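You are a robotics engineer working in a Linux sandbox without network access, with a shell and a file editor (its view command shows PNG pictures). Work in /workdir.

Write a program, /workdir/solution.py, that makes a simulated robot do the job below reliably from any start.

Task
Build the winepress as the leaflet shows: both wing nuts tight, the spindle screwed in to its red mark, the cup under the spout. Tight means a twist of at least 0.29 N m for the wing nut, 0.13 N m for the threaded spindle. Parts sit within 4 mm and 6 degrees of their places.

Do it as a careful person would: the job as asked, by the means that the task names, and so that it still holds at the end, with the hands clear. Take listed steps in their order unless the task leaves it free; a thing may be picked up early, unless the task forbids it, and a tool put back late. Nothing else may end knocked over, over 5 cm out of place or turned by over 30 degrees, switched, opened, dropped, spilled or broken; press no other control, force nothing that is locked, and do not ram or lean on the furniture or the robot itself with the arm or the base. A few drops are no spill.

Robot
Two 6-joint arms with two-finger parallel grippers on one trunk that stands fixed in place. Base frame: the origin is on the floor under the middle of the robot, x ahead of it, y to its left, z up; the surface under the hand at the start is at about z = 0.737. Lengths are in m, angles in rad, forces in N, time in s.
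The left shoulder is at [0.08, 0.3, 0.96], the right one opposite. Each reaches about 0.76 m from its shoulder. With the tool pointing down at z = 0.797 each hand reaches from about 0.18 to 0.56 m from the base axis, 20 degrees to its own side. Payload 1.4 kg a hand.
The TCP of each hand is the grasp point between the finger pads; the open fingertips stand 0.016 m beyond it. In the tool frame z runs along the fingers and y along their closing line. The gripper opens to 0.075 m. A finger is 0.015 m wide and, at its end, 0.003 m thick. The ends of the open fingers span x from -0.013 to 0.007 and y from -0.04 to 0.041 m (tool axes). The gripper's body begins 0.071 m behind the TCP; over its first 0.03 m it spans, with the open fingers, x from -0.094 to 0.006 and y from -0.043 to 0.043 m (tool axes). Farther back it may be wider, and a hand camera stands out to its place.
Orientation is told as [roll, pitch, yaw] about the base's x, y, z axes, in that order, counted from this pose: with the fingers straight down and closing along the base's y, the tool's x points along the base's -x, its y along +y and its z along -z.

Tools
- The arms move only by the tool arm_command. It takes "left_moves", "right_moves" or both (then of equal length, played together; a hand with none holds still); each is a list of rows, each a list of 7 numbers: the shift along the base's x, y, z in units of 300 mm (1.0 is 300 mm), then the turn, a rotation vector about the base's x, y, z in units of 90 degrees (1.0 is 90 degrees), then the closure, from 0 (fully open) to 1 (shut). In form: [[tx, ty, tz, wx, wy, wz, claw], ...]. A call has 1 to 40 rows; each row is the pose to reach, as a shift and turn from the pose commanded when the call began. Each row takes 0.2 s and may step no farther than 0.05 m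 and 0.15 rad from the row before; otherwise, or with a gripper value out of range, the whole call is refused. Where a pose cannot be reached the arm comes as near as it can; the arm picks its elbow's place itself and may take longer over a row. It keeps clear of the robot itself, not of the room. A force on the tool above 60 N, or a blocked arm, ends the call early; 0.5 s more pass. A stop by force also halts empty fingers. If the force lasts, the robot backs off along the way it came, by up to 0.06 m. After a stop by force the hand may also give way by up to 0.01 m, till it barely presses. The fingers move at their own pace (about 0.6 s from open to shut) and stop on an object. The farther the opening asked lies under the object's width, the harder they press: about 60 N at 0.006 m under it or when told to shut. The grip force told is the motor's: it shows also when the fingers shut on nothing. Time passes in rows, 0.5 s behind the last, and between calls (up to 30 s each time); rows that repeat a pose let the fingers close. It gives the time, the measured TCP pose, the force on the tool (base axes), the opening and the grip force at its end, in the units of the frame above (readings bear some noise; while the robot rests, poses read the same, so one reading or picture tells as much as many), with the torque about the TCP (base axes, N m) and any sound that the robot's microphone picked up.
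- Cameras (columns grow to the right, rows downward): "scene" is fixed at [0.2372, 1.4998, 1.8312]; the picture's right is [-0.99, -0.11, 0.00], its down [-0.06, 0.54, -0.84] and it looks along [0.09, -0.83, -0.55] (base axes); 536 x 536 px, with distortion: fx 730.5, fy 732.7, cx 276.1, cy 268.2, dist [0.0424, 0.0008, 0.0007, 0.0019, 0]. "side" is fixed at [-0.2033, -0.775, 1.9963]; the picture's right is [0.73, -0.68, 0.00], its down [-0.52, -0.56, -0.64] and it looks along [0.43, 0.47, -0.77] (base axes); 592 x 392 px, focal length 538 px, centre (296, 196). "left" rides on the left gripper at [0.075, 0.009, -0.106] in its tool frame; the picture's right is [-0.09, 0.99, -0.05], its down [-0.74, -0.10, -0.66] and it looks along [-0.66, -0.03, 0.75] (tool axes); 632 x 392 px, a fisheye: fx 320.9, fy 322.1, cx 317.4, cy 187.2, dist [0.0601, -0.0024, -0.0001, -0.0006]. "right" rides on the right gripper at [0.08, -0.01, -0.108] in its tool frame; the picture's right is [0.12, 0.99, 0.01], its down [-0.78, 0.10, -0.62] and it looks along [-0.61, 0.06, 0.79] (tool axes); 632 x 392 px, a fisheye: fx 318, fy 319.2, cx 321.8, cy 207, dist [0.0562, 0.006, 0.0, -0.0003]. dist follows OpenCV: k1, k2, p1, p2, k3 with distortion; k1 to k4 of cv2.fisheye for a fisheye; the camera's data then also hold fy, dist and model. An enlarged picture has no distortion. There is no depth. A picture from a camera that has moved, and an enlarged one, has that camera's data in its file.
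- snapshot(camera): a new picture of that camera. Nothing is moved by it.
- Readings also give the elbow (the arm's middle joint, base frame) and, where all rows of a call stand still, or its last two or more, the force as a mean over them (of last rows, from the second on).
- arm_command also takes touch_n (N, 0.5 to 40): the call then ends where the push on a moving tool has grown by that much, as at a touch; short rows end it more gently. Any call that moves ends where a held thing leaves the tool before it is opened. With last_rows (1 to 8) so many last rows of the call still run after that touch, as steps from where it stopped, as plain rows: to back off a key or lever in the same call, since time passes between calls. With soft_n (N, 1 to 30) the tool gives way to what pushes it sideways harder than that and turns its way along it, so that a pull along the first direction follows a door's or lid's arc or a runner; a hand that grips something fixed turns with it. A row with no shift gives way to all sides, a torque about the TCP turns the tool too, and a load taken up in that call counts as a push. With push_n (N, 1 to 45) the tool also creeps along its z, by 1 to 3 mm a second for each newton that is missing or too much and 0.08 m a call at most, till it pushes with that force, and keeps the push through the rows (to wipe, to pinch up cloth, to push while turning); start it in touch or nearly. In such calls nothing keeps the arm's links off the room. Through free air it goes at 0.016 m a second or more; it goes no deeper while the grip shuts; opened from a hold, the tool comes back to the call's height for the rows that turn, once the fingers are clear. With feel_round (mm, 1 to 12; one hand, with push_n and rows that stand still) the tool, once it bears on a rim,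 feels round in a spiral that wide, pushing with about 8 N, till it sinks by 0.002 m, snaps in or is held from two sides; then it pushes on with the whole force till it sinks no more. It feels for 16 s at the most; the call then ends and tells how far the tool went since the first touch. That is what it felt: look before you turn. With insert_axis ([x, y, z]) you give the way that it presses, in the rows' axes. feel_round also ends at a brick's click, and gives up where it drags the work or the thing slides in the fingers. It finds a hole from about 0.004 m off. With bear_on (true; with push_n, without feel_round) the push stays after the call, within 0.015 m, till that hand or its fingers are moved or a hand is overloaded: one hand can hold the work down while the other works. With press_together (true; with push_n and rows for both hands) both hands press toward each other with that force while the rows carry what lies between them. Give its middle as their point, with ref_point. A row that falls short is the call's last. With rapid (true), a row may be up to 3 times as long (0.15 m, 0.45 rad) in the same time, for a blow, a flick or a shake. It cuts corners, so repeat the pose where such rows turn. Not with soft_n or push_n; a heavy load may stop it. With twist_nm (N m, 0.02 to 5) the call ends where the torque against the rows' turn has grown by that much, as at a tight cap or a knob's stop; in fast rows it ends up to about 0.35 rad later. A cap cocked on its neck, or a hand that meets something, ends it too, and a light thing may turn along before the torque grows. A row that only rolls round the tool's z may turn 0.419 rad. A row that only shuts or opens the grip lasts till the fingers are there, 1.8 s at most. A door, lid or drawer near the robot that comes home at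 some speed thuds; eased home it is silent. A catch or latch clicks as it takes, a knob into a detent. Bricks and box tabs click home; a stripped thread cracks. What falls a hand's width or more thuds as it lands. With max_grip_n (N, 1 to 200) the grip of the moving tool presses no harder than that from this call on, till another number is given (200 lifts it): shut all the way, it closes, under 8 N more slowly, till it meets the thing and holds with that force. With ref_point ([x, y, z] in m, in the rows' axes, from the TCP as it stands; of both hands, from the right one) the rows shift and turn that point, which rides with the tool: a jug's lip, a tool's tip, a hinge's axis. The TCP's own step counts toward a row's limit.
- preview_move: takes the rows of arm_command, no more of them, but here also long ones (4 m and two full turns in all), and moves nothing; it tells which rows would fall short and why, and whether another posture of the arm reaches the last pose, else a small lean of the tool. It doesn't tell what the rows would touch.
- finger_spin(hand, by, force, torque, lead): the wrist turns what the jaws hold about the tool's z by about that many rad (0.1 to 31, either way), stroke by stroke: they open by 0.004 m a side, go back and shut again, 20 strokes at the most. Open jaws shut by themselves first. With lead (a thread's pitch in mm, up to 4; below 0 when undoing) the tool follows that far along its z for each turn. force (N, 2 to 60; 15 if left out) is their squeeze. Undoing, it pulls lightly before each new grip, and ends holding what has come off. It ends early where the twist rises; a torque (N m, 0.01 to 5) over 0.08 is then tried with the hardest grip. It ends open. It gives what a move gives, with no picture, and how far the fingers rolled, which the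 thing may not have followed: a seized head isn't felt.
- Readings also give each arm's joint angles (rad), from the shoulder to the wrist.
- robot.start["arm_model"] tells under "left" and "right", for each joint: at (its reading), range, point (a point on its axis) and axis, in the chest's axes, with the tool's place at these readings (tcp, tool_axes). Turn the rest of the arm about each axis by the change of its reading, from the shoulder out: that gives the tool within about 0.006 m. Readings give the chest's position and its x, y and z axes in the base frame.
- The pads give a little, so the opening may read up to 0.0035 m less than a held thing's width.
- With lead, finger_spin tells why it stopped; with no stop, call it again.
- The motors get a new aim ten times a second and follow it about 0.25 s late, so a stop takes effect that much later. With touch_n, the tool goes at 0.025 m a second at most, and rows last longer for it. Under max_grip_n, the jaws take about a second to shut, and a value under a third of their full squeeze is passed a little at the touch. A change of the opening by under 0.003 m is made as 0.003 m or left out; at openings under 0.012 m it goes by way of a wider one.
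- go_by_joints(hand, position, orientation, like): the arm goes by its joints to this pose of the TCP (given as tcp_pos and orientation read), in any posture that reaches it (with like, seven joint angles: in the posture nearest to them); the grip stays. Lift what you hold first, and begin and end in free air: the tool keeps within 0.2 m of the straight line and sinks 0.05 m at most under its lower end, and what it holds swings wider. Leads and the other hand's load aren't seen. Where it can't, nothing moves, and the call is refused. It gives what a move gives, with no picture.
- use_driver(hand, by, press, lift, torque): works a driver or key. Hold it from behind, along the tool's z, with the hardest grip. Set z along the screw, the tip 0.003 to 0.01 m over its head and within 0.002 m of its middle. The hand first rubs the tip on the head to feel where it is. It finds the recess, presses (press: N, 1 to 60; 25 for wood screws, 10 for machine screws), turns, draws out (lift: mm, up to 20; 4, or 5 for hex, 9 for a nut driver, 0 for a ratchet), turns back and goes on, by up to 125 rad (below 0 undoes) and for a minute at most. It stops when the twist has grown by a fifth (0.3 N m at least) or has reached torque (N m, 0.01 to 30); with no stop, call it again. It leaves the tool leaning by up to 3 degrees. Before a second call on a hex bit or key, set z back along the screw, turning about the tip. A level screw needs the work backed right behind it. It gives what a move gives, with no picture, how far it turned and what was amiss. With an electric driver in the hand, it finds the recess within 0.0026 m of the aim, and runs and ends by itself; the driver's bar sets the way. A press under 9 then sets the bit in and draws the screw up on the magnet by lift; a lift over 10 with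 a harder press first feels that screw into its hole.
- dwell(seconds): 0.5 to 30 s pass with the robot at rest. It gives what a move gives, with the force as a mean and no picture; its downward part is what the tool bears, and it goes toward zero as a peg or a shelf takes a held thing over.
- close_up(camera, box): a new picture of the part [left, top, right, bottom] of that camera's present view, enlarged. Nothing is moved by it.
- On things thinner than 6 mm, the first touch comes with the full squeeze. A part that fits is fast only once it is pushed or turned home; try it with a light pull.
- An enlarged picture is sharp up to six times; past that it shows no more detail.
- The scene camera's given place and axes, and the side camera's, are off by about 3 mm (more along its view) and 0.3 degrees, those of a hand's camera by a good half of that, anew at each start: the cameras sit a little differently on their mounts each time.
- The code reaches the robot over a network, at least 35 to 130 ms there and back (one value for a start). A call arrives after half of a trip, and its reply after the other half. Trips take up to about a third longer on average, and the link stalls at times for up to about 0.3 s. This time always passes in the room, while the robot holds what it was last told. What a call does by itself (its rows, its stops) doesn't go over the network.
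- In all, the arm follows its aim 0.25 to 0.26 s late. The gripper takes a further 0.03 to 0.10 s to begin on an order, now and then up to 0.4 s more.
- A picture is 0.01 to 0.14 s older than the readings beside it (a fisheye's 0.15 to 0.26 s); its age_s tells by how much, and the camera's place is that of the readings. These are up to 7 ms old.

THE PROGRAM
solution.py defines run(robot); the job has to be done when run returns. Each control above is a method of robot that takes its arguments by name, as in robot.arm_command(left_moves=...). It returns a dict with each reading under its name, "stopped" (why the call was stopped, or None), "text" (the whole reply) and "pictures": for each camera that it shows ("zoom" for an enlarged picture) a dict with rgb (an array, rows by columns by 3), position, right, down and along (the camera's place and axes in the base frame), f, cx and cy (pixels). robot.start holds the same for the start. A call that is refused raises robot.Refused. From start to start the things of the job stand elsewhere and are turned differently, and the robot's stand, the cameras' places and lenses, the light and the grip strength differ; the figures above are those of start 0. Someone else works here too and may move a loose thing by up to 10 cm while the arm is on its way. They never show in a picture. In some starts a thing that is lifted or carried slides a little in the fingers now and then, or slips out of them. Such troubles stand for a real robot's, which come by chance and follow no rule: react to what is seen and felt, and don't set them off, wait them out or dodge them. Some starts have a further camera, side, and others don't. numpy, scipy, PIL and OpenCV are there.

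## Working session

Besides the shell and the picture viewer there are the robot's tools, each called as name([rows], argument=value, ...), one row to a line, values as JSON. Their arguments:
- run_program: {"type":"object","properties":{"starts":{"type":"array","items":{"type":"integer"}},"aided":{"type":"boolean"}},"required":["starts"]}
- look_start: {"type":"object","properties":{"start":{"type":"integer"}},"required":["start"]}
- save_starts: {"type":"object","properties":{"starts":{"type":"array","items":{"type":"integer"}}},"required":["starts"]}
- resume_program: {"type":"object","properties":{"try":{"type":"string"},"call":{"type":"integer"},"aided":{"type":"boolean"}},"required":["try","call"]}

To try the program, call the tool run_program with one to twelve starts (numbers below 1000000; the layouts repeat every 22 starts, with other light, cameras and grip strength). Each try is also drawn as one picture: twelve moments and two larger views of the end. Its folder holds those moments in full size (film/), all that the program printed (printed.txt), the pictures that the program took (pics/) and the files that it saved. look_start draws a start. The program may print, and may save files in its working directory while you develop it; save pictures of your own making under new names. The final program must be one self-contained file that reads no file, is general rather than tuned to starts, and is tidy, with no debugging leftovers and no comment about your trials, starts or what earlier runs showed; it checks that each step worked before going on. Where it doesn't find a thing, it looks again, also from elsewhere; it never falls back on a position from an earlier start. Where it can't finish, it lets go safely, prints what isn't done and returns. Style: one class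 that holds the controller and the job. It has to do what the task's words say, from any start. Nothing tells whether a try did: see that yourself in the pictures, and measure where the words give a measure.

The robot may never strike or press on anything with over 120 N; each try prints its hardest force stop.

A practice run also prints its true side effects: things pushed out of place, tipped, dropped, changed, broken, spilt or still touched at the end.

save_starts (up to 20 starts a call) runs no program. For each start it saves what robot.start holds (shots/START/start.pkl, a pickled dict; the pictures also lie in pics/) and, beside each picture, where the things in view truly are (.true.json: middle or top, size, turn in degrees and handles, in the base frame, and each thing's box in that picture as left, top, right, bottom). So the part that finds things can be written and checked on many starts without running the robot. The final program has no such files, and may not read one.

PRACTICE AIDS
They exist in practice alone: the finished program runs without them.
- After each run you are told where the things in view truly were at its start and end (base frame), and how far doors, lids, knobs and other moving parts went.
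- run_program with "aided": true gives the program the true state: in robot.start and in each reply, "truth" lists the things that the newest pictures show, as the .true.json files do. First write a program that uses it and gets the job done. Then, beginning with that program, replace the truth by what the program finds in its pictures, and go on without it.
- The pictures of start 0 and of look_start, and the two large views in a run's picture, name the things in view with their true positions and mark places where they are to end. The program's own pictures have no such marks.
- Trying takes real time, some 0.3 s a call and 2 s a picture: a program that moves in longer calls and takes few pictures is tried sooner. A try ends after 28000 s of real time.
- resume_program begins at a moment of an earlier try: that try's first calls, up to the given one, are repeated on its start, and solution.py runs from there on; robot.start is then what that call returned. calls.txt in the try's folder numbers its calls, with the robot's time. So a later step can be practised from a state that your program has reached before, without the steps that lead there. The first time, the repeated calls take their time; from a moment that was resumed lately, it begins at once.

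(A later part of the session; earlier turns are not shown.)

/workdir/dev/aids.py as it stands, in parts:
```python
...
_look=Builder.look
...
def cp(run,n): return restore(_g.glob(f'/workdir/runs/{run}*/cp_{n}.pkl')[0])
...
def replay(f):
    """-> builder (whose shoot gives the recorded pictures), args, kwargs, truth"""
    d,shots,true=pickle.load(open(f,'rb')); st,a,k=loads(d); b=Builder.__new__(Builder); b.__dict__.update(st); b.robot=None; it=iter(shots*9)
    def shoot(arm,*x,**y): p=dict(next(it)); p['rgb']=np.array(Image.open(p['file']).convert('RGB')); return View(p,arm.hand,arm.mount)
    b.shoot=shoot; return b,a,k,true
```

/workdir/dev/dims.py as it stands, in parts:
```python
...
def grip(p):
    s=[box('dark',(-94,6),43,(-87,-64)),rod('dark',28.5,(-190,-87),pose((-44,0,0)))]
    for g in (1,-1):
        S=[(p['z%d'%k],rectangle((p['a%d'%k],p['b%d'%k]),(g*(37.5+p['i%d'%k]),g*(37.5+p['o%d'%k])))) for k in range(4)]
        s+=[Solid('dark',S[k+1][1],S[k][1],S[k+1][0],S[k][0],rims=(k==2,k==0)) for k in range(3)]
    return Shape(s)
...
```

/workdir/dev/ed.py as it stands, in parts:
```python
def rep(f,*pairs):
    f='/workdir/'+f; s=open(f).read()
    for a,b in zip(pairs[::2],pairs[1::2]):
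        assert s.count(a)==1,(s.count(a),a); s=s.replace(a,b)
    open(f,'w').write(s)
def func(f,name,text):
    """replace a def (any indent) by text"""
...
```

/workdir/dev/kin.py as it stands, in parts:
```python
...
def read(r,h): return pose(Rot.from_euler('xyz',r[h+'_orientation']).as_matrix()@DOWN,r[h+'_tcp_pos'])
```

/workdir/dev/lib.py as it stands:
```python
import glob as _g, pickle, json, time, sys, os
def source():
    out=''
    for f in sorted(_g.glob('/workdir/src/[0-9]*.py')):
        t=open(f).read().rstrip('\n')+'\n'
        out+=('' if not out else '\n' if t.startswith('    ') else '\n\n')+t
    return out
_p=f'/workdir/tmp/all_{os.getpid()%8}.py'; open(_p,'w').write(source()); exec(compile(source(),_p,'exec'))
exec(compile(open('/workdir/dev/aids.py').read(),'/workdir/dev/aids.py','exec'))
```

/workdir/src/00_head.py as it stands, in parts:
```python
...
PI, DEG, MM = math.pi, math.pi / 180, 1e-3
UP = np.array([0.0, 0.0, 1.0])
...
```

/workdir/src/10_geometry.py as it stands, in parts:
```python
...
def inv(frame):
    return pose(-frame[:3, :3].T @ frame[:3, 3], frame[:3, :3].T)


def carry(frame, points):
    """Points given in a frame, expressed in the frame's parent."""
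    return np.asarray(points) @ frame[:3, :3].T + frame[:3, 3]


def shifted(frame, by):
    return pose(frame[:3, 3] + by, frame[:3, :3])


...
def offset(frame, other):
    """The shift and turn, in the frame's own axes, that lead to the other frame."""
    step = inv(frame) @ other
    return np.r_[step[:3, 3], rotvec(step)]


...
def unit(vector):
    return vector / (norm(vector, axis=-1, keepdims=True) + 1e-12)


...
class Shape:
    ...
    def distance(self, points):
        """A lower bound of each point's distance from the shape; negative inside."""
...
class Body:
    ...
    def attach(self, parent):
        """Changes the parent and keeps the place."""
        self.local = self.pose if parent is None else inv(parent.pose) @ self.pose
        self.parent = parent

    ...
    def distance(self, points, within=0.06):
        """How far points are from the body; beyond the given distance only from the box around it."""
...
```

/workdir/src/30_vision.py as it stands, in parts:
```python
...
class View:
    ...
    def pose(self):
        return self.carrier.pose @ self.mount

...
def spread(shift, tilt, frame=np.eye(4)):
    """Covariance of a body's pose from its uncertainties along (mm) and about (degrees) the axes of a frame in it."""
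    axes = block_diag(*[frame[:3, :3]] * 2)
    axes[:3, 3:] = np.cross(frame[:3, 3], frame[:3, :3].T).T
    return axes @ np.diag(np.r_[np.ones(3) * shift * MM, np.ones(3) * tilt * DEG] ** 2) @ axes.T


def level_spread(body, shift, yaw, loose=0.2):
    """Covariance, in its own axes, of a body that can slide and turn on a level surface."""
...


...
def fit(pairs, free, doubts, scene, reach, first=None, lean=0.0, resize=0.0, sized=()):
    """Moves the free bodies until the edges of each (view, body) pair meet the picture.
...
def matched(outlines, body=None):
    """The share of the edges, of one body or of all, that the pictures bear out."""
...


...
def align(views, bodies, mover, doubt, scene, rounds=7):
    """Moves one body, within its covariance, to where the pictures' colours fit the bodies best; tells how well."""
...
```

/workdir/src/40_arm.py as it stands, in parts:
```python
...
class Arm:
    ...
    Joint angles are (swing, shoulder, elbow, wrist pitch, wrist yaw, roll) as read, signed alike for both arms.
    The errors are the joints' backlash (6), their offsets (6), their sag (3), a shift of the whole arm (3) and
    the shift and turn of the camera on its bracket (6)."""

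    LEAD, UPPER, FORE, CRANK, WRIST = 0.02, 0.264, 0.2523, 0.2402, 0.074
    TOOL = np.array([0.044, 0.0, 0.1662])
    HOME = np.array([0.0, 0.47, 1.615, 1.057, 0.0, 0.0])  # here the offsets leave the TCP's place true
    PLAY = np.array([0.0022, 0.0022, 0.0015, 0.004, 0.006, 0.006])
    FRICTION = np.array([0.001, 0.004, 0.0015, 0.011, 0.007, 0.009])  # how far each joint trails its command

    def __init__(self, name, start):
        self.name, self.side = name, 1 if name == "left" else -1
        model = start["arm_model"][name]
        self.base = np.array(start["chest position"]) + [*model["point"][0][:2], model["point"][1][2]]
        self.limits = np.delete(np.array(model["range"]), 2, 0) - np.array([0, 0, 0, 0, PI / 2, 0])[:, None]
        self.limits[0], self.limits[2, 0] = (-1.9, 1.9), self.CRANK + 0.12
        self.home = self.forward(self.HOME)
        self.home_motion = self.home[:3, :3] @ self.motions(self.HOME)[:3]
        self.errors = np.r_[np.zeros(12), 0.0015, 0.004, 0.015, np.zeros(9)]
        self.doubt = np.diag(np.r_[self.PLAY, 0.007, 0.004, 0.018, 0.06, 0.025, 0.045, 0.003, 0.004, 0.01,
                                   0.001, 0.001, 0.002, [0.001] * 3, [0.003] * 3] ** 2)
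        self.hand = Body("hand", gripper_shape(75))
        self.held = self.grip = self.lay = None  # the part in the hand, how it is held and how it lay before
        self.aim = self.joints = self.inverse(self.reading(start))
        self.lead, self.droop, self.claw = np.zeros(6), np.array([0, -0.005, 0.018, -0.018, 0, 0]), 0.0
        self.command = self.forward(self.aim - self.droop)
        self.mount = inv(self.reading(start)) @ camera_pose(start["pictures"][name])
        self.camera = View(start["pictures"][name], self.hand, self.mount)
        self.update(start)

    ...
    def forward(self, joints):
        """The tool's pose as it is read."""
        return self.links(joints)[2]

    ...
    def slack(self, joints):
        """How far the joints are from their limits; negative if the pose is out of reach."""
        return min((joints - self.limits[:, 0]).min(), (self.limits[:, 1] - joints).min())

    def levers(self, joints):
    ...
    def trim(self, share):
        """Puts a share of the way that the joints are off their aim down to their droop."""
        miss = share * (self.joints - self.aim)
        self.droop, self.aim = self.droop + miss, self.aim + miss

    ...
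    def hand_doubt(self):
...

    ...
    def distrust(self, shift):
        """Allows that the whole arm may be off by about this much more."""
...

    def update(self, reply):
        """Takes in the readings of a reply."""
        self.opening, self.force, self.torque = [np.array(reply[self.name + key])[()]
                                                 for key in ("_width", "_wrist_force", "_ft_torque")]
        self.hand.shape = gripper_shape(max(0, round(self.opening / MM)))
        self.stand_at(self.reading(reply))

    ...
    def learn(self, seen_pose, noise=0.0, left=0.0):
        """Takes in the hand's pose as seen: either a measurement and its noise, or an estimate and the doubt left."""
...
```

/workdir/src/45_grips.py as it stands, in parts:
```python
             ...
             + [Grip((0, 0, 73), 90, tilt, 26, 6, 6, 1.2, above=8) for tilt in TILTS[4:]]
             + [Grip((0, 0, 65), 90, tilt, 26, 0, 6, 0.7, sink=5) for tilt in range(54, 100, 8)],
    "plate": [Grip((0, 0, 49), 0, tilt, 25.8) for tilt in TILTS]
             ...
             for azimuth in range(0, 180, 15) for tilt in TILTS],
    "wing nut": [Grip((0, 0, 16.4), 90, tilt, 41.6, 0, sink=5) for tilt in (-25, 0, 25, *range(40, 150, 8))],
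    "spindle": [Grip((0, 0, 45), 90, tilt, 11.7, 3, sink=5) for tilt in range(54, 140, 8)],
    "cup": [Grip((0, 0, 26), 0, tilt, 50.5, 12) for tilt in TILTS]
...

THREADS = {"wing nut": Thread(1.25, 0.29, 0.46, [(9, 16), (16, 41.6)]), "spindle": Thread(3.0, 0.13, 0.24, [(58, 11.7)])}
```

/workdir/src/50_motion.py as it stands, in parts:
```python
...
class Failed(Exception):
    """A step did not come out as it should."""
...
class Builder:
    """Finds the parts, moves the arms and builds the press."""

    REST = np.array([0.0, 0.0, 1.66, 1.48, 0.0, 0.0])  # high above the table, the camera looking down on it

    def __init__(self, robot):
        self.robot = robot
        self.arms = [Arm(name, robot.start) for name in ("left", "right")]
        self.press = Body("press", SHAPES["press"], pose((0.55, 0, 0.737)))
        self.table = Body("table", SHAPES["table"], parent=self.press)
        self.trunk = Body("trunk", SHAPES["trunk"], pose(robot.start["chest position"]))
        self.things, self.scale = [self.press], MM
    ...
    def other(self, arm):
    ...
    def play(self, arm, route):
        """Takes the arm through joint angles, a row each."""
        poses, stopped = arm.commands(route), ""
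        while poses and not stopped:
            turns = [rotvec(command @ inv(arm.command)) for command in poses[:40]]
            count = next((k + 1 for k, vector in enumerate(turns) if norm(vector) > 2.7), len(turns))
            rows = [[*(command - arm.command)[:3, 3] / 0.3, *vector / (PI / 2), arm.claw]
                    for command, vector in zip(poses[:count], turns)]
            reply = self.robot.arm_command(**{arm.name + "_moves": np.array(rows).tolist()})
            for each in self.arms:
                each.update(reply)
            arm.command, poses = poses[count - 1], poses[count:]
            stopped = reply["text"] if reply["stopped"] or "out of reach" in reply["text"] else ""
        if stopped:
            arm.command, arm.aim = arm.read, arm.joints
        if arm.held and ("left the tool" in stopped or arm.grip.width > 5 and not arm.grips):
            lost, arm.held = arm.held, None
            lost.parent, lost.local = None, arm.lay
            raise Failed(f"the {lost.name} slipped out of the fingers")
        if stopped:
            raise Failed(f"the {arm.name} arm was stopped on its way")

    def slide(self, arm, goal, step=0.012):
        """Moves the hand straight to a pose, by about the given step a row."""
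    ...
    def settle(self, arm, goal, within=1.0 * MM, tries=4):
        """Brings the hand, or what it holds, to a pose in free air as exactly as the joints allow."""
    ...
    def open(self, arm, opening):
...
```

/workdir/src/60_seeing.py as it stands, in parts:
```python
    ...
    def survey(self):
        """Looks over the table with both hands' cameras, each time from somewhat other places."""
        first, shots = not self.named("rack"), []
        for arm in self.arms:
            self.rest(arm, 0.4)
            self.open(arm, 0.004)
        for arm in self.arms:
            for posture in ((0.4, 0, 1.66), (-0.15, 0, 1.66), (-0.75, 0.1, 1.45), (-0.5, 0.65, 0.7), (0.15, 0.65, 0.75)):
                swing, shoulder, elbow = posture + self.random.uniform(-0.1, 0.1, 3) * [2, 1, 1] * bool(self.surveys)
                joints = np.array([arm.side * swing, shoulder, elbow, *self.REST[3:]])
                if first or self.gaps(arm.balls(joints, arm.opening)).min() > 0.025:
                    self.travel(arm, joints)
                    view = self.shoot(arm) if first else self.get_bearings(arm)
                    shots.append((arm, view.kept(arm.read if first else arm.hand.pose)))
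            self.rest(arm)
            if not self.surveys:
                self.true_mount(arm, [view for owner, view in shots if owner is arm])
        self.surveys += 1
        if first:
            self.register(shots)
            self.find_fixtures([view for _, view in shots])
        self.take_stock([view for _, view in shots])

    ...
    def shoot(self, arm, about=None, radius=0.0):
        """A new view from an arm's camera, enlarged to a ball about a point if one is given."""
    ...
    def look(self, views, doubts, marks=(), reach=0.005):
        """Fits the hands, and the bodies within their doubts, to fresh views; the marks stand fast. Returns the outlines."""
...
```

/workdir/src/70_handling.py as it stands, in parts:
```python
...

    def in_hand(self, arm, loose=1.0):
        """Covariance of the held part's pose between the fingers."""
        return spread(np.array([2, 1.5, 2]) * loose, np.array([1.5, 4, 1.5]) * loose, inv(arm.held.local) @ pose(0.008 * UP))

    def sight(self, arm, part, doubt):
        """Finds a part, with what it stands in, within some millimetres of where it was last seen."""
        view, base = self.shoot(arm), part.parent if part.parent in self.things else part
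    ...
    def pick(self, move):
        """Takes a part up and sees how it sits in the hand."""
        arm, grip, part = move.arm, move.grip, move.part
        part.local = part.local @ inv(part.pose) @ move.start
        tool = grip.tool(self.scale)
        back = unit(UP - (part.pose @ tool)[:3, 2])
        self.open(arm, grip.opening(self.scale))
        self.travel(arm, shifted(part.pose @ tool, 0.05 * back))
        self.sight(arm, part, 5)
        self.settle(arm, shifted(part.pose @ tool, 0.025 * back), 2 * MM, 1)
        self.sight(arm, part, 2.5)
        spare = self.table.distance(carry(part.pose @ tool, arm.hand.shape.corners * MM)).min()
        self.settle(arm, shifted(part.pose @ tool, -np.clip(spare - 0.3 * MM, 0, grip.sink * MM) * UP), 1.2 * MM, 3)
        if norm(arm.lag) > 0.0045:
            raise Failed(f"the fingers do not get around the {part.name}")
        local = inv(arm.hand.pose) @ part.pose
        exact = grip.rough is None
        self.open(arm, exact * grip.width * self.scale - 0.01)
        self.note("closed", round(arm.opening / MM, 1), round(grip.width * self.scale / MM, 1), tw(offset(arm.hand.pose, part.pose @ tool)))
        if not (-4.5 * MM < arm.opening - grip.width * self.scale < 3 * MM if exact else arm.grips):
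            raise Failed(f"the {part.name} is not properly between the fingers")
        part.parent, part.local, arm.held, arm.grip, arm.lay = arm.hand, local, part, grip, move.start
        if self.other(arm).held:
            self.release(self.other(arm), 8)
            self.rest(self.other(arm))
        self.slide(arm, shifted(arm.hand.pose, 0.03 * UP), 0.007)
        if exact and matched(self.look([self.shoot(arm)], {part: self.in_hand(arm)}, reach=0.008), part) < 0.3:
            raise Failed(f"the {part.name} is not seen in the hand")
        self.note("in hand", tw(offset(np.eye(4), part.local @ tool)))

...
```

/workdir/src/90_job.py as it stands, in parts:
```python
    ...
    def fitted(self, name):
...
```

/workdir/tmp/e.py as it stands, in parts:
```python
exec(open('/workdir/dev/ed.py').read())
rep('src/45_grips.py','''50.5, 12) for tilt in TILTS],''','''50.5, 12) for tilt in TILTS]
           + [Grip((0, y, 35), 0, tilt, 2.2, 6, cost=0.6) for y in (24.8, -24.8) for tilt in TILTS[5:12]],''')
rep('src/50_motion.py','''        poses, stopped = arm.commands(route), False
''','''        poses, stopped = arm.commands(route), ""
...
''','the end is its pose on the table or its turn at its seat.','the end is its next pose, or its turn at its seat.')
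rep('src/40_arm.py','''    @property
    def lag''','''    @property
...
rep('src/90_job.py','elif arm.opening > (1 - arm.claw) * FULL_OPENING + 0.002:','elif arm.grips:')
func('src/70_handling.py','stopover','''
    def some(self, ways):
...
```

```bash
cd /workdir && cat dev/aids.py dev/ed.py dev/p1.py tmp/both.sh dev/fl.sh; ls runs | tail -12; ls state shots | head -60; du -sh runs; df -h /workdir | tail -1
```

```text
import pickle, json, time, sys, os, glob as _g
from PIL import Image
np.set_printoptions(precision=2,suppress=True,linewidth=170)
def draw(view,outlines,sc=1):
    im=cv2.resize(view.picture['rgb'],None,fx=sc,fy=sc,interpolation=cv2.INTER_CUBIC)
    for o in outlines:
        if o.view is not view or not len(o): continue
        uv=(view.project(o.body.point(o.local))+0.5)*sc-0.5
        for k,u in enumerate(uv):
            c=(255,255,0) if o.match is None else ((0,255,255) if o.match[k]>0.4 else (255,0,255))
            if np.abs(u).max()<9000: cv2.circle(im,(int(u[0]*16),int(u[1]*16)),6,c,-1,cv2.LINE_AA,4)
    return im
def tile(ims,nc,f='/workdir/tmp/m1.png'):
    H=max(i.shape[0] for i in ims); W=max(i.shape[1] for i in ims); nr=(len(ims)+nc-1)//nc
    o=np.zeros((H*nr,W*nc,3),np.uint8)
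    for k,im in enumerate(ims): o[(k//nc)*H:(k//nc)*H+im.shape[0],(k%nc)*W:(k%nc)*W+im.shape[1]]=im
    Image.fromarray(o).save(f)
def truth(i):
    seen={}
    for f in _g.glob(f'/workdir/shots/{i}/pics/*.true.json'):
        for t in json.load(open(f))['things']: seen[(t['name'],tuple(t['centre']))]=t
    return list(seen.values())
def tw(t): return np.r_[t[:3]/MM,t[3:]/DEG].round(1)
Builder.note=lambda s,*a,**k: print(*a,flush=True,**k)
class Fake:
    def __init__(s,start): s.start=start
def survey_of(i):
    log=pickle.load(open(sorted(_g.glob(f'/workdir/runs/00[89]_start{i}/survey.pkl'))[-1],'rb'))
    b=Builder(Fake(log['start'])); A={a.name:a for a in b.arms}
    return b,[(A[n],View(p,Body('h',gripper_shape(4),read),A[n].mount)) for n,read,p in log['shots']],log
def true_scale(i):
    t={x['name']:x for x in truth(i)}
    return t['cross beam']['size'][0]/0.216, t['slotted foot ring']['foot_top_z'][0]
NAMES={'slotted foot ring':'foot ring','beech stave':'stave','grooved top ring':'top ring','pressing plate':'plate','cross beam':'beam','juice cup':'cup','wing nut':'wing nut'}
def true_world(i):
    sc,z=true_scale(i); out=[]
    for t in truth(i):
        n=NAMES[t['name']]
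        if n!='wing nut': out.append(Body(n,SHAPES[n],pose((*t['centre'][:2],z+(n=='stave')*0.006*sc))@turn(z=t['yaw']*DEG),scale=sc*MM))
    return out
import io
class _P(pickle.Pickler):
    def persistent_id(s,o):
        if isinstance(o,Shape):
            return next((('S',n) for n,x in SHAPES.items() if x is o),None)
        if isinstance(o,type) and o.__name__ in('Body','Arm','Shape','Solid','View','Grasp','Outline','Plan'): return ('C',o.__name__)
class _U(pickle.Unpickler):
    def persistent_load(s,k): return SHAPES[k[1]] if k[0]=='S' else globals()[k[1]]
def dumps(o): f=io.BytesIO(); _P(f).dump(o); return f.getvalue()
def loads(d): return _U(io.BytesIO(d)).load()
def dump(b): return dumps({k:v for k,v in b.__dict__.items() if k!='robot'})
def restore(f,robot=None,cls=None):
    cls=cls or Builder; b=cls.__new__(cls); b.__dict__.update(loads(pickle.load(open(f,'rb')))); b.robot=robot
    for k,v in dict(misses=[],surveys=1).items(): b.__dict__.setdefault(k,v)
    for a in b.arms:
        a.__dict__.pop('socket',None)
        if a.aim.ndim==2:
            a.aim=a.inverse(a.aim); a.lead=np.zeros(6); a.droop=np.array([0,-6,22,-21,0,0])*1e-3; a.command=a.forward(a.aim-a.droop)
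    return b
def why(b,arm,T,opening,ignore=()):
    q=arm.solve(T); B=arm.balls(q,opening); w=np.clip(0.15*norm(B[:,:3]-T[:3,3],axis=1),0.004,0.02); g=b.gaps(B,ignore); k=np.argmin(g/w)
    body=min([x for x in b.scene+[b.trunk] if x not in ignore],key=lambda x:x.distance(B[k:k+1,:3])[0])
    return f"slack {arm.slack(q):.2f} gap {g[k]*1e3:.1f}/{w[k]*1e3:.0f} ball {(carry(inv(T),B[k,:3])*1e3).round()} {body.name}"
class _P(pickle.Pickler):
    def persistent_id(s,o):
        if isinstance(o,Shape): return next((('S',n) for n,x in SHAPES.items() if x is o),None)
        if isinstance(o,type) and o.__name__ in('Body','Arm','Shape','Solid','View','Grip','Outline'): return ('C',o.__name__)
class Counting:
    """dev proxy: counts calls"""
    def __init__(s,robot,n=0): s.r=robot; s.n=n; s.start=robot.start; s.Refused=robot.Refused; s.last=robot.start
    def __getattr__(s,k):
        f=getattr(s.r,k)
        def g(**a):
            s.n+=1; r=f(**a)
            if 'clock' in r: s.last=r
            odd=[l.replace('; the commanded pose is now the measured one','; =m') for l in r['text'].split('\n') if l and not l.startswith(('stops so far','clock','left_','right_','chest','left joints','right joints'))]
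            if odd and k not in('snapshot','close_up'): print(f'  [{s.n}',*odd,end=']\n')
            return r
        return g
def mark(b,label):
    pickle.dump(dump(b),open(f'cp_{b.robot.n}.pkl','wb')); print(f'## {label}: call {b.robot.n} t={b.robot.last.get("clock")}',flush=True)
def begin(robot,cp=None):
    if not cp: return Builder(Counting(robot))
    run,n=cp; return restore(_g.glob(f'/workdir/runs/{run}*/cp_{n}.pkl')[0],Counting(robot,n))
_look=Builder.look
QUIET=False
def _look2(s,views,doubts,marks=(),reach=0.005):
    h0=[a.hand.pose for a in s.arms]; p0=[p.local for p in doubts]
    o=_look(s,views,doubts,marks,reach); n=getattr(s.robot,'n',0)
    if not QUIET: print(f'  look{n}',*[f'{a.name[0]}{tw(offset(h,a.hand.pose))}' for a,h in zip(s.arms,h0) if any(v.carrier is a.hand for v in views)][:1],*[f'{p.name[:4]} {matched(o,p):.2f}{tw(offset(q,p.local))}' for p,q in zip(doubts,p0)],*[f'{p.name[:4]} {matched(o,p):.2f}' for p in marks])
    tile([draw(v,o) for v in views],len(views),f'look{n}.jpg')
    return o
Builder.look=_look2
def tw(t): return '['+' '.join(f'{x:.1f}' for x in t[:3]/MM)+'|'+' '.join(f'{x:.1f}' for x in t[3:]/DEG)+']'
def pic(run,n):
    f=_g.glob(f'/workdir/runs/{run}*/pics/{n:03d}_*.png')[0]; p=json.load(open(f[:-3]+'json')); p['rgb']=np.array(Image.open(f).convert('RGB')); return p
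def cp(run,n): return restore(_g.glob(f'/workdir/runs/{run}*/cp_{n}.pkl')[0])
def plot(series,W=1250,H=130,lim=None,label=''):
    im=np.full((H,W,3),255,np.uint8); lo,hi=lim or (min(np.min(s) for s in series),max(np.max(s) for s in series))
    Y=lambda y:(H-4-(np.asarray(y)-lo)/(hi-lo+1e-9)*(H-8)); cv2.line(im,(0,int(Y(0))),(W,int(Y(0))),(200,200,200)); im[-1]=0
    for s,c in zip(series,((0,0,0),(255,0,0),(0,150,0),(0,0,255),(200,150,0))):
        P=np.c_[np.linspace(3,W-3,len(s)),Y(s)]; cv2.polylines(im,[(P*16).astype(np.int32)],False,c,1,cv2.LINE_AA,4)
    cv2.putText(im,f'{label} {lo:.1f}..{hi:.1f}',(2,10),0,0.35,(0,0,0)); return im
def resync(b,n):
    b.robot.n=n
    for a in b.arms:
        a.update(b.robot.start); a.aim=a.joints; a.command=a.forward(a.aim+a.lead-a.droop)
def topview(b,extra=(),px=420):
    X,Y=np.meshgrid(np.linspace(.95,.15,int(.8*px)),np.linspace(.65,-.7,int(1.35*px)),indexing='ij'); P=np.c_[X.ravel(),Y.ravel(),0*X.ravel()+.75]; e=np.array([.5,0,20.])
    d,c,n=cast(b.scene+[b.trunk]+list(extra),e,unit(P-e)); C=np.array([x or (255,255,255) for x in COLOURS.values()],np.uint8)
    return C[c].reshape(*X.shape,3)
def who(b,arm,q,only=None):
    load = None if arm.held is None else arm.held.skin(arm.held.local)
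    B=arm.balls(q,arm.opening,load); bodies=only or [x for x in b.scene+[b.trunk] if x is not arm.held]
    G=np.array([x.distance(B[:,:3],0.2)-B[:,3] for x in bodies]); i,k=np.unravel_index(G.argmin(),G.shape)
    return f'{G.min()*1e3:.0f} ball{k}{(B[k]*1e3).round().astype(int).tolist()} {bodies[i].name} other {b.other(arm).apart(B)*1e3-40:.0f}'
class _P(pickle.Pickler):
    def persistent_id(s,o):
        if isinstance(o,Shape): return next((('S',n) for n,x in SHAPES.items() if x is o),None)
        if isinstance(o,View): return ('V',{k:v for k,v in o.picture.items() if k!='rgb'},o.picture['rgb'].shape,o.carrier,o.mount)
        if isinstance(o,type) and o.__name__ in('Body','Arm','Shape','Solid','View','Grip','Outline','Move'): return ('C',o.__name__)
class _U(pickle.Unpickler):
    def persistent_load(s,k):
        if k[0]=='V':
            p=dict(k[1]); p['rgb']=np.array(Image.open(p['file']).convert('RGB')) if 'file' in p else np.zeros(k[2],np.uint8); return View(p,k[3],k[4])
        return SHAPES.get(k[1]) if k[0]=='S' else globals()[k[1]]
_ga=Counting.__getattr__
def _ga2(s,k):
    g=_ga(s,k)
    def h(**a):
        r=g(**a)
        for p in (r.get('pictures') or {}).values():
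            os.makedirs('rec',exist_ok=True); p['file']=os.path.abspath(f'rec/p{s.n}.png'); cv2.imwrite(p['file'],p['rgb'][...,::-1],[cv2.IMWRITE_PNG_COMPRESSION,1])
        if r.get('pictures') and r.get('truth'): s.__dict__['true']=r['truth']
        return r
    return h
Counting.__getattr__=_ga2
def recorded(name):
    f=getattr(Builder,name)
    def g(s,*a,**k):
        if not isinstance(s.robot,Counting): return f(s,*a,**k)
        n0=s.robot.n; d=dumps(({k:v for k,v in s.__dict__.items() if k!='robot'},a,k)); shots=[]; sh=Builder.shoot
        def shoot(*x,**y): v=sh(s,*x,**y); shots.append({k:v for k,v in v.picture.items() if k!='rgb'}); return v
        s.shoot=shoot
        try: return f(s,*a,**k)
        finally:
            del s.shoot; os.makedirs('rec',exist_ok=True); pickle.dump((d,shots,s.robot.__dict__.get('true')),open(f'rec/{name}{s.robot.n}.pkl','wb'))
    setattr(Builder,name,g)
for _n in ('inspect','sight','get_bearings'): recorded(_n)
def replay(f):
    """-> builder (whose shoot gives the recorded pictures), args, kwargs, truth"""
    d,shots,true=pickle.load(open(f,'rb')); st,a,k=loads(d); b=Builder.__new__(Builder); b.__dict__.update(st); b.robot=None; it=iter(shots*9)
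    def shoot(arm,*x,**y): p=dict(next(it)); p['rgb']=np.array(Image.open(p['file']).convert('RGB')); return View(p,arm.hand,arm.mount)
    b.shoot=shoot; return b,a,k,true
def rep(f,*pairs):
    f='/workdir/'+f; s=open(f).read()
    for a,b in zip(pairs[::2],pairs[1::2]):
        assert s.count(a)==1,(s.count(a),a); s=s.replace(a,b)
    open(f,'w').write(s)
def func(f,name,text):
    """replace a def (any indent) by text"""
    import re
    f='/workdir/'+f; L=open(f).read().split('\n'); i=[k for k,l in enumerate(L) if re.match(r'\s*def '+name+r'\(',l)]; assert len(i)==1,name; i=i[0]
    ind=len(L[i])-len(L[i].lstrip()); j=i+1
    while j<len(L) and (not L[j].strip() or len(L[j])-len(L[j].lstrip())>ind): j+=1
    while not L[j-1].strip(): j-=1
    open(f,'w').write('\n'.join(L[:i]+(text.strip('\n').split('\n') if text else [])+L[j+(not text):]))
exec(open('/workdir/dev/lib.py').read())
def world(i):
    b=restore(f'/workdir/state/survey{i}.pkl'); s=b.scale
    for rack in b.named('full rack'):
        rack.name='rack'; rack.shape=SHAPES['rack']; b.things+=[Body('stave',SHAPES['stave'],pose(s*np.array(p)),rack,s) for p in RACK_PLACES]
    return b
def main(i):
    b=world(i); P=b.press; t=time.time(); out=[]
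    Builder.note=lambda *a,**k:None
    def pick(m):
        g=m.grip; out.append(f"{m.arm.name[0]}{g.tilt}{'^%d'%g.above if g.above else ''}{'~' if g.rough is not None else ''}"+(f":{m.strain:.0f}" if m.strain>3 else '')); m.part.parent=None; m.part.local=m.start; b.cur=m.part
    def lay(arm,f): b.cur.local=f; out[-1]+='>'
    def put(arm,path): b.cur.local=path[-1].pose; b.cur.attach(P)
    def tighten(part,seat):
        a,tilt,lo,hi=b.sweep(part,seat); out.append(f'({a.name[0]}{tilt},{(hi-lo)/DEG:.0f})'); part.local=seat.local
    b.pick,b.lay_down,b.put,b.tighten,b.look_closer=pick,lay,put,tighten,lambda p:p
    b.travel=b.slide=b.settle=b.open=lambda *a:None
    b.hand_for=lambda *a: out.append('=') if out[-1]!='=' else None
    b.sight=lambda *a: out.append('drag')
    for what,step in b.steps()[1:]:
        if 'stave' not in what or what.endswith(' 1'): out.append(what.split()[-1][:3].upper() if 'stave' not in what else 'ST')
        try: step()
        except Failed as e:
            out.append('!!'+str(e)[:14])
            if 'cup' not in what: break
    print(i,' '.join(out),f'{time.time()-t:.0f}s',flush=True)
if 'p1' in sys.argv[0]:
    for i in map(int,sys.argv[1:]): main(i)
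export OMP_NUM_THREADS=1 OPENBLAS_NUM_THREADS=1
cd /workdir; (python3 $1 $2 > tmp/o1.txt 2>&1 & python3 $1 $3 > tmp/o2.txt 2>&1; wait); cat tmp/o1.txt tmp/o2.txt | sed 's/  */ /g; s/\. / /g'
# usage: fl.sh run [n]  : lines before each failure
awk -v n=${2:-5} '!/^   leg/{buf[NR%200]=$0; idx[++c]=NR} /^Trying|^Traceback/{for(i=c-n;i<=c;i++) if(i>last) print substr(buf[idx[i]%200],1,190); last=c; print "--"}' runs/$1/log.txt
035_start11
035_start12
035_start13
035_start5
036_start13
036_start33
036_start34
036_start5
037_start13
037_start33
037_start34
037_start5
shots:
0
1
10
11
12
13
14
15
16
17
18
19
2
22
23
24
25
26
27
28
29
3
30
31
32
33
34
35
36
37
38
39
4
40
41
5
6
7
8
9

state:
survey0.pkl
survey1.pkl
survey10.pkl
survey11.pkl
survey12.pkl
survey13.pkl
survey14.pkl
survey15.pkl
survey16.pkl
survey17.pkl
survey2.pkl
survey3.pkl
survey4.pkl
survey5.pkl
survey6.pkl
survey7.pkl
survey8.pkl
4.6G	runs
/dev/vda        252G  6.6G   75G   9% /
```

```bash
cd /workdir && grep -l "slipped\|left the tool" runs/*/log.txt | while read f; do echo == $f; grep -n -B3 "left the tool\|slipped out" $f | grep -v "^--" | cut -c1-200 | head -24; done; python3 - <<'E'
exec(open('/workdir/dev/lib.py').read())
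b=cp('037_start5',694); print(b.arms[0].limits.T)
E
```

```text
== runs/033_start11/log.txt
62-in hand [1.4 -0.2 -3.3|-0.5 2.5 0.6]
63-   leg [ 2.41 -3.37 -2.12]
64-   leg [-0.44  0.84  0.97]
65:  [103 heard: thud stopped in row 14 (right hand): the held thing left the tool; =m]
80-    if self.play(arm, leg + leg[-1:] * 3)["stopped"]:
81-       ~~~~~~~~~^^^^^^^^^^^^^^^^^^^^^^^^^
82-  File "solution.py", line 1072, in play
83:    raise Failed(f"the {lost.name} slipped out of the fingers")
84:<run_path>.Failed: the stave slipped out of the fingers
== runs/035_start12/log.txt
68-  look106 l[0.0 0.0 0.0|0.0 0.0 0.0] stav 0.71[0.1 -4.7 1.2|-4.9 0.4 0.3]
69-in hand [-1.7 0.1 0.0|-0.6 5.0 0.0]
70-   leg [-2.24 -0.92 -3.99]
71:  [109 stopped in row 4 (left hand): the held thing left the tool; =m]
72:Trying to set stave 2: the stave slipped out of the fingers.
== runs/036_start33/log.txt
156-  look241 r[-0.5 1.4 -0.1|-0.4 -0.1 -0.2] stav 0.63[-3.3 2.4 0.1|1.3 -0.1 1.0] pres 0.58
157-  look243 r[1.0 0.2 -0.0|-0.1 0.2 -0.1] stav 0.66[-1.4 -0.1 0.9|-0.1 0.0 0.2] pres 0.61
158-closed 8.7 9.9 [1.4 -0.8 0.4|0.2 0.3 0.0]
159:  [248 stopped in row 5 (right hand): the held thing left the tool; =m]
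160:Trying to set stave 4: the stave slipped out of the fingers.
== runs/037_start33/log.txt
51-  look81 r[-0.2 1.2 -0.3|-0.2 -0.1 -0.1] foot 0.51[1.5 -0.6 -0.1|0.1 0.1 -0.4] pres 0.58
52-  look83 r[0.6 0.9 -0.1|-0.0 0.0 0.1] foot 0.50[0.0 0.1 -0.0|0.1 0.0 -0.1] pres 0.56
53-closed 22.3 22.1 [-0.5 -0.0 -1.0|0.1 0.1 -0.0]
54:  [88 stopped in row 6 (right hand): the held thing left the tool; =m]
55:Trying to set the foot ring: the foot ring slipped out of the fingers.
412-closed 24.6 25.6 [0.0 0.2 -0.2|-0.1 -0.1 0.1]
413-  look659 l[0.0 0.0 0.0|0.0 0.0 0.0] plat 0.55[-0.6 -0.1 1.5|0.2 1.6 -0.0]
414-in hand [-1.9 -0.1 -0.7|-0.3 1.5 0.3]
415:  [660 stopped in row 4 (left hand): the held thing left the tool; =m]
416:travel: the plate slipped out of the fingers
417:Trying to set the plate: the plate slipped out of the fingers.
== runs/037_start5/log.txt
554-  look970 l[3.4 -0.2 -5.8|-0.0 -0.0 0.0] wing 0.24[0.0 0.0 -0.3|-0.0 -0.0 -1.4] foot 0.55 beam 0.56 pres 0.54
555-  look974 l[0.3 -2.9 0.9|0.7 0.0 0.8] wing 0.27[-0.0 0.0 0.3|-0.0 -0.0 13.1] foot 0.53 beam 0.59 pres 0.58
556-  look974 l[-0.5 0.0 1.0|0.1 -0.0 0.1] wing 0.27[-0.0 0.0 0.2|-0.0 -0.0 0.6] foot 0.54 beam 0.60 pres 0.58
557:  [981 stopped in row 2 (left hand): the held thing left the tool; =m]
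558-Trying to tighten the left wing nut: the left arm was stopped on its way.
559-## FAIL: call 981 t=1366.4
560:  [982 stopped in row 5 (left hand): the held thing left the tool; =m]
[[-1.9  -1.54  0.36 -1.54 -1.54 -2.06]
 [ 1.9   2.06  3.05  1.54  1.54  2.06]]
```

```bash
cd /workdir && cp -r src tmp/src_037 && cat > tmp/e1.py <<'E'
exec(open('/workdir/dev/ed.py').read())
rep('src/40_arm.py',
'''        self.limits[0], self.limits[2, 0] = (-1.9, 1.9), self.CRANK + 0.12
''','''        self.limits[0], self.limits[2, 0], self.limits[4] = (-1.9, 1.9), self.CRANK + 0.12, (-1.35, 1.35)
''',
'''  # how far each joint trails its command
''','''  # how far each joint trails its command
    DROOPS = np.array([[-20, -32, -15, -38, -18, -28], [20, 18, 45, 32, 18, 28]]) / 1000  # how far each may rest off it
''',
'''        return min((joints - self.limits[:, 0]).min(), (self.limits[:, 1] - joints).min())
''','''        both = np.array([joints, joints + self.errors[6:12]])
        bend = both[:, 2].min() - self.CRANK
        return min((both - self.limits[:, 0]).min(), (self.limits[:, 1] - both).min(), 0.7 * (bend * abs(bend) - 0.04))
''',
'''        miss = share * (self.joints - self.aim)
''','''        miss = np.clip(share * (self.joints - self.aim), *(self.DROOPS - self.droop))
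''',
'''        self.opening, self.force, self.torque = [np.array(reply[self.name + key])[()]
                                                 for key in ("_width", "_wrist_force", "_ft_torque")]
''','''        self.opening, self.squeeze, self.force, self.torque = [
            np.array(reply[self.name + key])[()] for key in ("_width", "_grasp_force", "_wrist_force", "_ft_torque")]
''')
rep('src/50_motion.py',
'REST = np.array([0.0, 0.0, 1.66, 1.48, 0.0, 0.0])','REST = np.array([0.0, 0.0, 1.76, 1.38, 0.0, 0.0])',
'''        if stopped:
            arm.command, arm.aim = arm.read, arm.joints
''','''        if stopped:
            miss = offset(arm.read, arm.forward(arm.aim))
            arm.command, arm.aim = arm.read, arm.joints
            if not reply["stopped"] and norm(miss[:3]) < 0.006 and norm(miss[3:]) < 0.12:
                stopped = ""
''')
rep('src/60_seeing.py',
'((0.4, 0, 1.66), (-0.15, 0, 1.66), (-0.75, 0.1, 1.45), (-0.5, 0.65, 0.7), (0.15, 0.65, 0.75))',
'((0.4, 0, 1.76), (-0.15, 0, 1.76), (-0.75, 0.1, 1.55), (-0.5, 0.65, 0.8), (0.15, 0.65, 0.85))')
rep('src/45_grips.py','[(9, 16), (16, 41.6)]','[(11.5, 16), (16, 41.6)]','41.6, 0, sink=5)','41.6, 0, sink=7)','11.7, 3, sink=5)','11.7, 3, sink=7)','26, 0, 6, 0.7, sink=5)','26, 0, 6, 0.7, sink=7)')
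func('src/70_handling.py','in_hand','''
    def in_hand(self, arm, loose=1.0):
        """Covariance of the held part's pose between the fingers."""
        pivot = np.clip(0.2 / arm.held.radius, 3, 10)
        return spread(np.array([2, 1.5, 2]) * loose, np.array([0.4, 1, 0.4]) * pivot * loose, inv(arm.held.local) @ pose(0.008 * UP))
''')
rep('src/70_handling.py',
'''        spare = self.table.distance(carry(part.pose @ tool, arm.hand.shape.corners * MM)).min()
        self.settle(arm, shifted(part.pose @ tool, -np.clip(spare - 0.3 * MM, 0, grip.sink * MM) * UP), 1.2 * MM, 3)
''','''        goal = part.pose @ tool
        spare = self.table.distance(carry(goal, arm.hand.shape.corners * MM)).min()
        if grip.sink:  # the fingers' lowest corners go down to the table, right under the point that is gripped
            lean = np.clip(7 * goal[2, 0], -3.5, 3.5) * MM * unit(goal[:3, 0] * [1, 1, 0])
            goal = shifted(goal, lean - min(spare - 1.5 * MM, grip.sink * MM) * UP)
        self.settle(arm, goal, 1.2 * MM, 3)
        if spare < grip.sink * MM:
            self.slide(arm, shifted(goal, -3 * MM * UP), 0.002)
''',
'norm(arm.lag) > 0.0045','norm(arm.lag) > 0.005')
func('src/75_placing.py','inspect','''
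    def inspect(self, arm, part, doubts, reach=0.004, sure=0.4):
        """Fits a part at the press, and what else is in doubt, to enlarged views from both hands; tells how well.

        Unless the first fit is as good as the given figure, the part is searched for farther afield."""
        views = [self.shoot(each, part.middle - 0.01 * UP, part.radius + 0.025) for each in (arm, self.other(arm))]
        marks = [thing for thing in self.fitted("foot ring") + self.fitted("beam") + [self.press] if thing not in doubts]
        score = matched(self.look(views, doubts, marks, reach), part)
        if score < sure:
            arm.distrust(0.003)
            self.look(views, {}, marks, 0.01)
            align(views, [part], part, 25 * doubts[part], self.scene + [each.hand for each in self.arms])
            score = matched(self.look(views, doubts, marks), part)
        return score
''')
E
python3 tmp/e1.py; sed -i 's/        a.__dict__.pop(.socket.,None)/        a.__dict__.pop("socket",None); a.__dict__.setdefault("squeeze",0); a.limits[4]=(-1.35,1.35)/' dev/aids.py
ls runs/037_start5/rec | grep -c inspect; grep -n "^##" runs/037_start5/log.txt | tail -8; grep -n "stroke" runs/037_start5/log.txt | tail -32 | cut -c1-120; ls runs/037_start34/rec | grep sight | tr '\n' ' '; bash dev/fl.sh 037_start34 2 | head -30
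```

```text
171
424:## set the plate real 1325: call 664 t=847.6
445:## set the beam real 1380: call 694 t=892.1
499:## FAIL: call 842 t=1112.8
534:## FAIL: call 937 t=1283.8
559:## FAIL: call 981 t=1366.4
596:## tighten the left wing nut real 2246: call 1109 t=1573.2
679:## tighten the right wing nut real 2833: call 1419 t=2024.5
694:## FAIL: call 1444 t=2072.8
528:stroke 2.3 5.5 -83 [-10  21]
530:stroke 2.0 40.7 -106 [ 7 10  7]
583:stroke -2.0 15.8 -66 [4 9 6 8 6 4]
585:stroke 0.1 30.6 -104 [ 8  5  6 10  5  4  8 11  9]
587:stroke 0.9 15.8 -54 [ 2 10  5  8 10]
589:stroke 0.3 41.1 -96 [ 6 10  5  5  4  5  9  6]
591:stroke 0.1 4.4 -83 [14 11 -1  3  1  8  9]
593:stroke -0.1 41.4 -101 [ 8  7  5  7  5 10 13 27 35]
595:stroke -0.9 19.6 -28 [-5 55]
634:stroke 7.0 15.6 -92 [ 5 11]
636:stroke 6.9 41.1 -105 [8 3 7]
638:stroke 6.6 15.4 -89 [5 5]
640:stroke 6.3 41.1 -107 [10  7  2]
642:stroke 5.6 16.1 -90 [7 2]
644:stroke 5.8 41.1 -104 [ 3  4 10]
646:stroke 5.3 15.6 -89 [6 5]
648:stroke 5.1 41.1 -104 [4 6 8]
650:stroke 4.3 15.8 -91 [7 5]
652:stroke 4.1 41.1 -101 [4 5]
654:stroke 3.7 16.5 -90 [ 7 10]
656:stroke 3.4 41.1 -100 [11  6]
658:stroke 3.5 15.8 -88 [4 8]
660:stroke 3.0 41.1 -107 [2 3 7]
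662:stroke 2.8 15.4 -87 [5 8]
664:stroke 2.1 41.1 -107 [6 5 6]
666:stroke 1.5 16.5 -88 [ 4  5  8  3  8  6 -1]
668:stroke 1.4 41.1 -104 [4 1 4 2 6 7 6 5]
670:stroke 0.6 16.5 -89 [ 6  5  2  6  8  6 10]
672:stroke 0.7 41.1 -98 [ 7  8  5  2  4  7 10]
674:stroke -0.3 16.5 -91 [ 2  7  4  9 10  5  4]
676:stroke 0.0 41.1 -94 [ 7  2 10  6 11  7  8]
678:stroke -0.8 16.5 -72 [ 2  7 18 44 50 41 42 46 47 48 55]
sight102.pkl sight104.pkl sight143.pkl sight145.pkl sight184.pkl sight186.pkl sight224.pkl sight226.pkl sight264.pkl sight266.pkl sight299.pkl sight30.pkl sight32.pkl sight328.pkl sight330.pkl sight385.pkl sight387.pkl sight427.pkl sight429.pkl sight457.pkl sight459.pkl sight498.pkl sight500.pkl sight527.pkl sight529.pkl sight558.pkl sight560.pkl sight591.pkl sight593.pkl sight613.pkl sight615.pkl sight650.pkl sight652.pkl sight683.pkl sight685.pkl sight73.pkl sight734.pkl sight736.pkl sight75.pkl sight769.pkl sight771.pkl sight791.pkl sight793.pkl sight885.pkl sight887.pkl plan stave 1.4 right 90 38 0; -;
  look299 r[2.1 -0.9 1.5|0.2 0.3 -0.2] stav 0.20[0.3 -0.0 0.0|0.3 3.0 0.0] rack 0.35[-2.7 1.8 0.0|-0.1 0.1 -3.2] pres 0.00 stav 0.36 stav 0.46 stav 0.39 stav 0.48 stav 0.55
Trying to set stave 5: the stave is not where it was.
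--
thread -76 -0.1 [ 4.1 -1.1 -4.6]
  [822 right hand out of reach, approached as far as the arm can: row 1 (row 1: the arm can't take that pose from this posture; short by 0.0 m and 0.07 rad)]
Trying to tighten the left wing nut: the right arm was stopped on its way.
--
## FAIL: call 822 t=1048.6
block 1.32 0 [0.297, -0.453, 0.759]; cup 1.07 0.74 [0.275, -0.169, 0.762]; wing nut 1.32 0 [0.25, -0.393, 0.748]; wing nut 1.31 0 [0.25, -0.393, 0.748];    leg [-6.49  6.48 -1.4 ]
Trying to tighten the left wing nut: the wing nut is not seen from nearby.
--
  look887 r[-0.2 -0.3 -0.1|0.1 -0.0 -0.0] wing 0.78[-1.5 0.3 -0.7|0.0 -0.0 -0.0] pres 0.00
closed 32.0 40.7 [-1.5 1.5 -1.8|-0.5 -0.3 -0.0]
Trying to tighten the left wing nut: the wing nut is not properly between the fingers.
--
```

```bash
cd /workdir && cat > tmp/e2.py <<'E'
exec(open('/workdir/dev/ed.py').read())
func('src/60_seeing.py','look','''
    def look(self, views, doubts, marks=(), reach=0.005, first=None):
        """Fits the hands, and the bodies within their doubts, to fresh views; the marks stand fast. Returns the outlines."""
        hands = [arm.hand for arm in self.arms]
        outlines, left = fit([(view, body) for view in views for body in [*doubts, *marks]], hands + list(doubts),
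                             [arm.hand_doubt() for arm in self.arms] + list(doubts.values()), self.scene + hands, reach,
                             first and [hand.local for hand in hands] + first)
        for arm, block in zip(self.arms, (slice(0, 6), slice(6, 12))):
            arm.learn(arm.hand.local, left=left[block, block])
        return outlines
''')
func('src/70_handling.py','sight','''
    def sight(self, arm, part, doubt):
        """Finds a part, with what it stands in, within some millimetres of where it was last seen."""
        view, base = self.shoot(arm), part.parent if part.parent in self.things else part
        group, doubts = [base] + [thing for thing in self.things if thing.parent is base], {part: spread(0.3, 0.8)}
        if base is not self.press:
            doubts[base] = level_spread(base, doubt, doubt / len(group) ** 0.5, 2 if base.parent else 0.2)
        first = [body.local for body in doubts]
        if base is not self.press and doubt > 3:
            align([view], group, base, doubts[base] + spread(2.5, 0.4), self.scene, 7)
        marks = [thing for thing in self.things if thing in (self.press, *group) and thing not in doubts]
        if matched(self.look([view], doubts, marks, doubt * MM, first), part) < 0.35:
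            self.misses.append((part.name, part.middle))
            part.attach(None)
            raise Failed(f"the {part.name} is not where it was")
''')
E
cat > tmp/t1.py <<'E'
exec(open('/workdir/dev/lib.py').read())
Builder.look=_look
def L(s,*a,**k):
    o=_look(s,*a,**k); s.o=o; return o
Builder.look=L
for run in sys.argv[1:]:
  out=[]
  for f in sorted(_g.glob(f'runs/{run}/rec/sight*.pkl'),key=lambda f:int(f.split('sight')[1][:-4])):
    b,a,k,t=replay(f)
    if a[2]<3: continue
    try: b.sight(*a,**k)
    except Failed: pass
    out.append(f"{a[1].name[:2]}{matched(b.o,a[1])*100:.0f}/{matched(b.o)*100:.0f}")
  print(run,*out)
E
bash tmp/both.sh tmp/t1.py "037_start34 037_start5" "037_start33 037_start13"; python3 tmp/e2.py; bash tmp/both.sh tmp/t1.py "037_start34 037_start5" "037_start33 037_start13"
```

```text
037_start34 fo59/58 st66/59 st66/60 st77/63 st70/60 st67/58 st67/59 st20/38 st63/53 st50/60 st64/59 st63/52 st58/57 st61/59 st59/58 st52/58 st68/55 to72/72 pl60/60 be68/63 wi73/63 wi69/69 wi68/68
037_start5 fo57/54 fo60/60 st63/55 st64/53 st55/50 st49/54 st49/54 st74/57 st56/55 st56/58 st68/55 st60/57 st63/57 st68/57 to71/53 pl65/65 be70/70 wi67/59 wi69/64 sp53/53
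037_start33 fo9/20 fo53/55 fo51/54 fo52/56 st65/61 st66/62 st61/61 st66/60 st59/57 st66/60 st66/62 st69/61 st70/61 st60/68 st64/69 st68/71 to69/59 pl59/59 pl54/54 be70/70 wi54/61
037_start13 fo58/57 st60/63 st70/65 st68/62 st56/42 st68/55 st56/59 st63/62 st49/58 st66/61 st68/61 st61/63
037_start34 fo59/58 st67/59 st66/60 st77/63 st70/60 st67/58 st67/59 st55/64 st62/53 st50/60 st64/59 st63/52 st58/57 st61/59 st59/58 st52/58 st68/54 to72/72 pl61/61 be69/64 wi73/63 wi70/70 wi63/63
037_start5 fo57/53 fo60/60 st63/55 st66/54 st55/50 st48/55 st49/54 st74/57 st56/55 st52/45 st67/55 st60/58 st64/57 st68/58 to72/53 pl65/65 be69/69 wi67/59 wi69/63 sp53/53
037_start33 fo10/20 fo53/55 fo50/53 fo52/56 st66/61 st67/62 st61/61 st66/60 st59/57 st66/61 st66/62 st68/61 st70/61 st58/68 st64/69 st68/71 to69/59 pl58/58 pl54/54 be70/70 wi54/61
037_start13 fo59/57 st62/63 st70/65 st69/62 st56/42 st68/55 st55/59 st63/62 st49/58 st66/61 st68/61 st61/63
```

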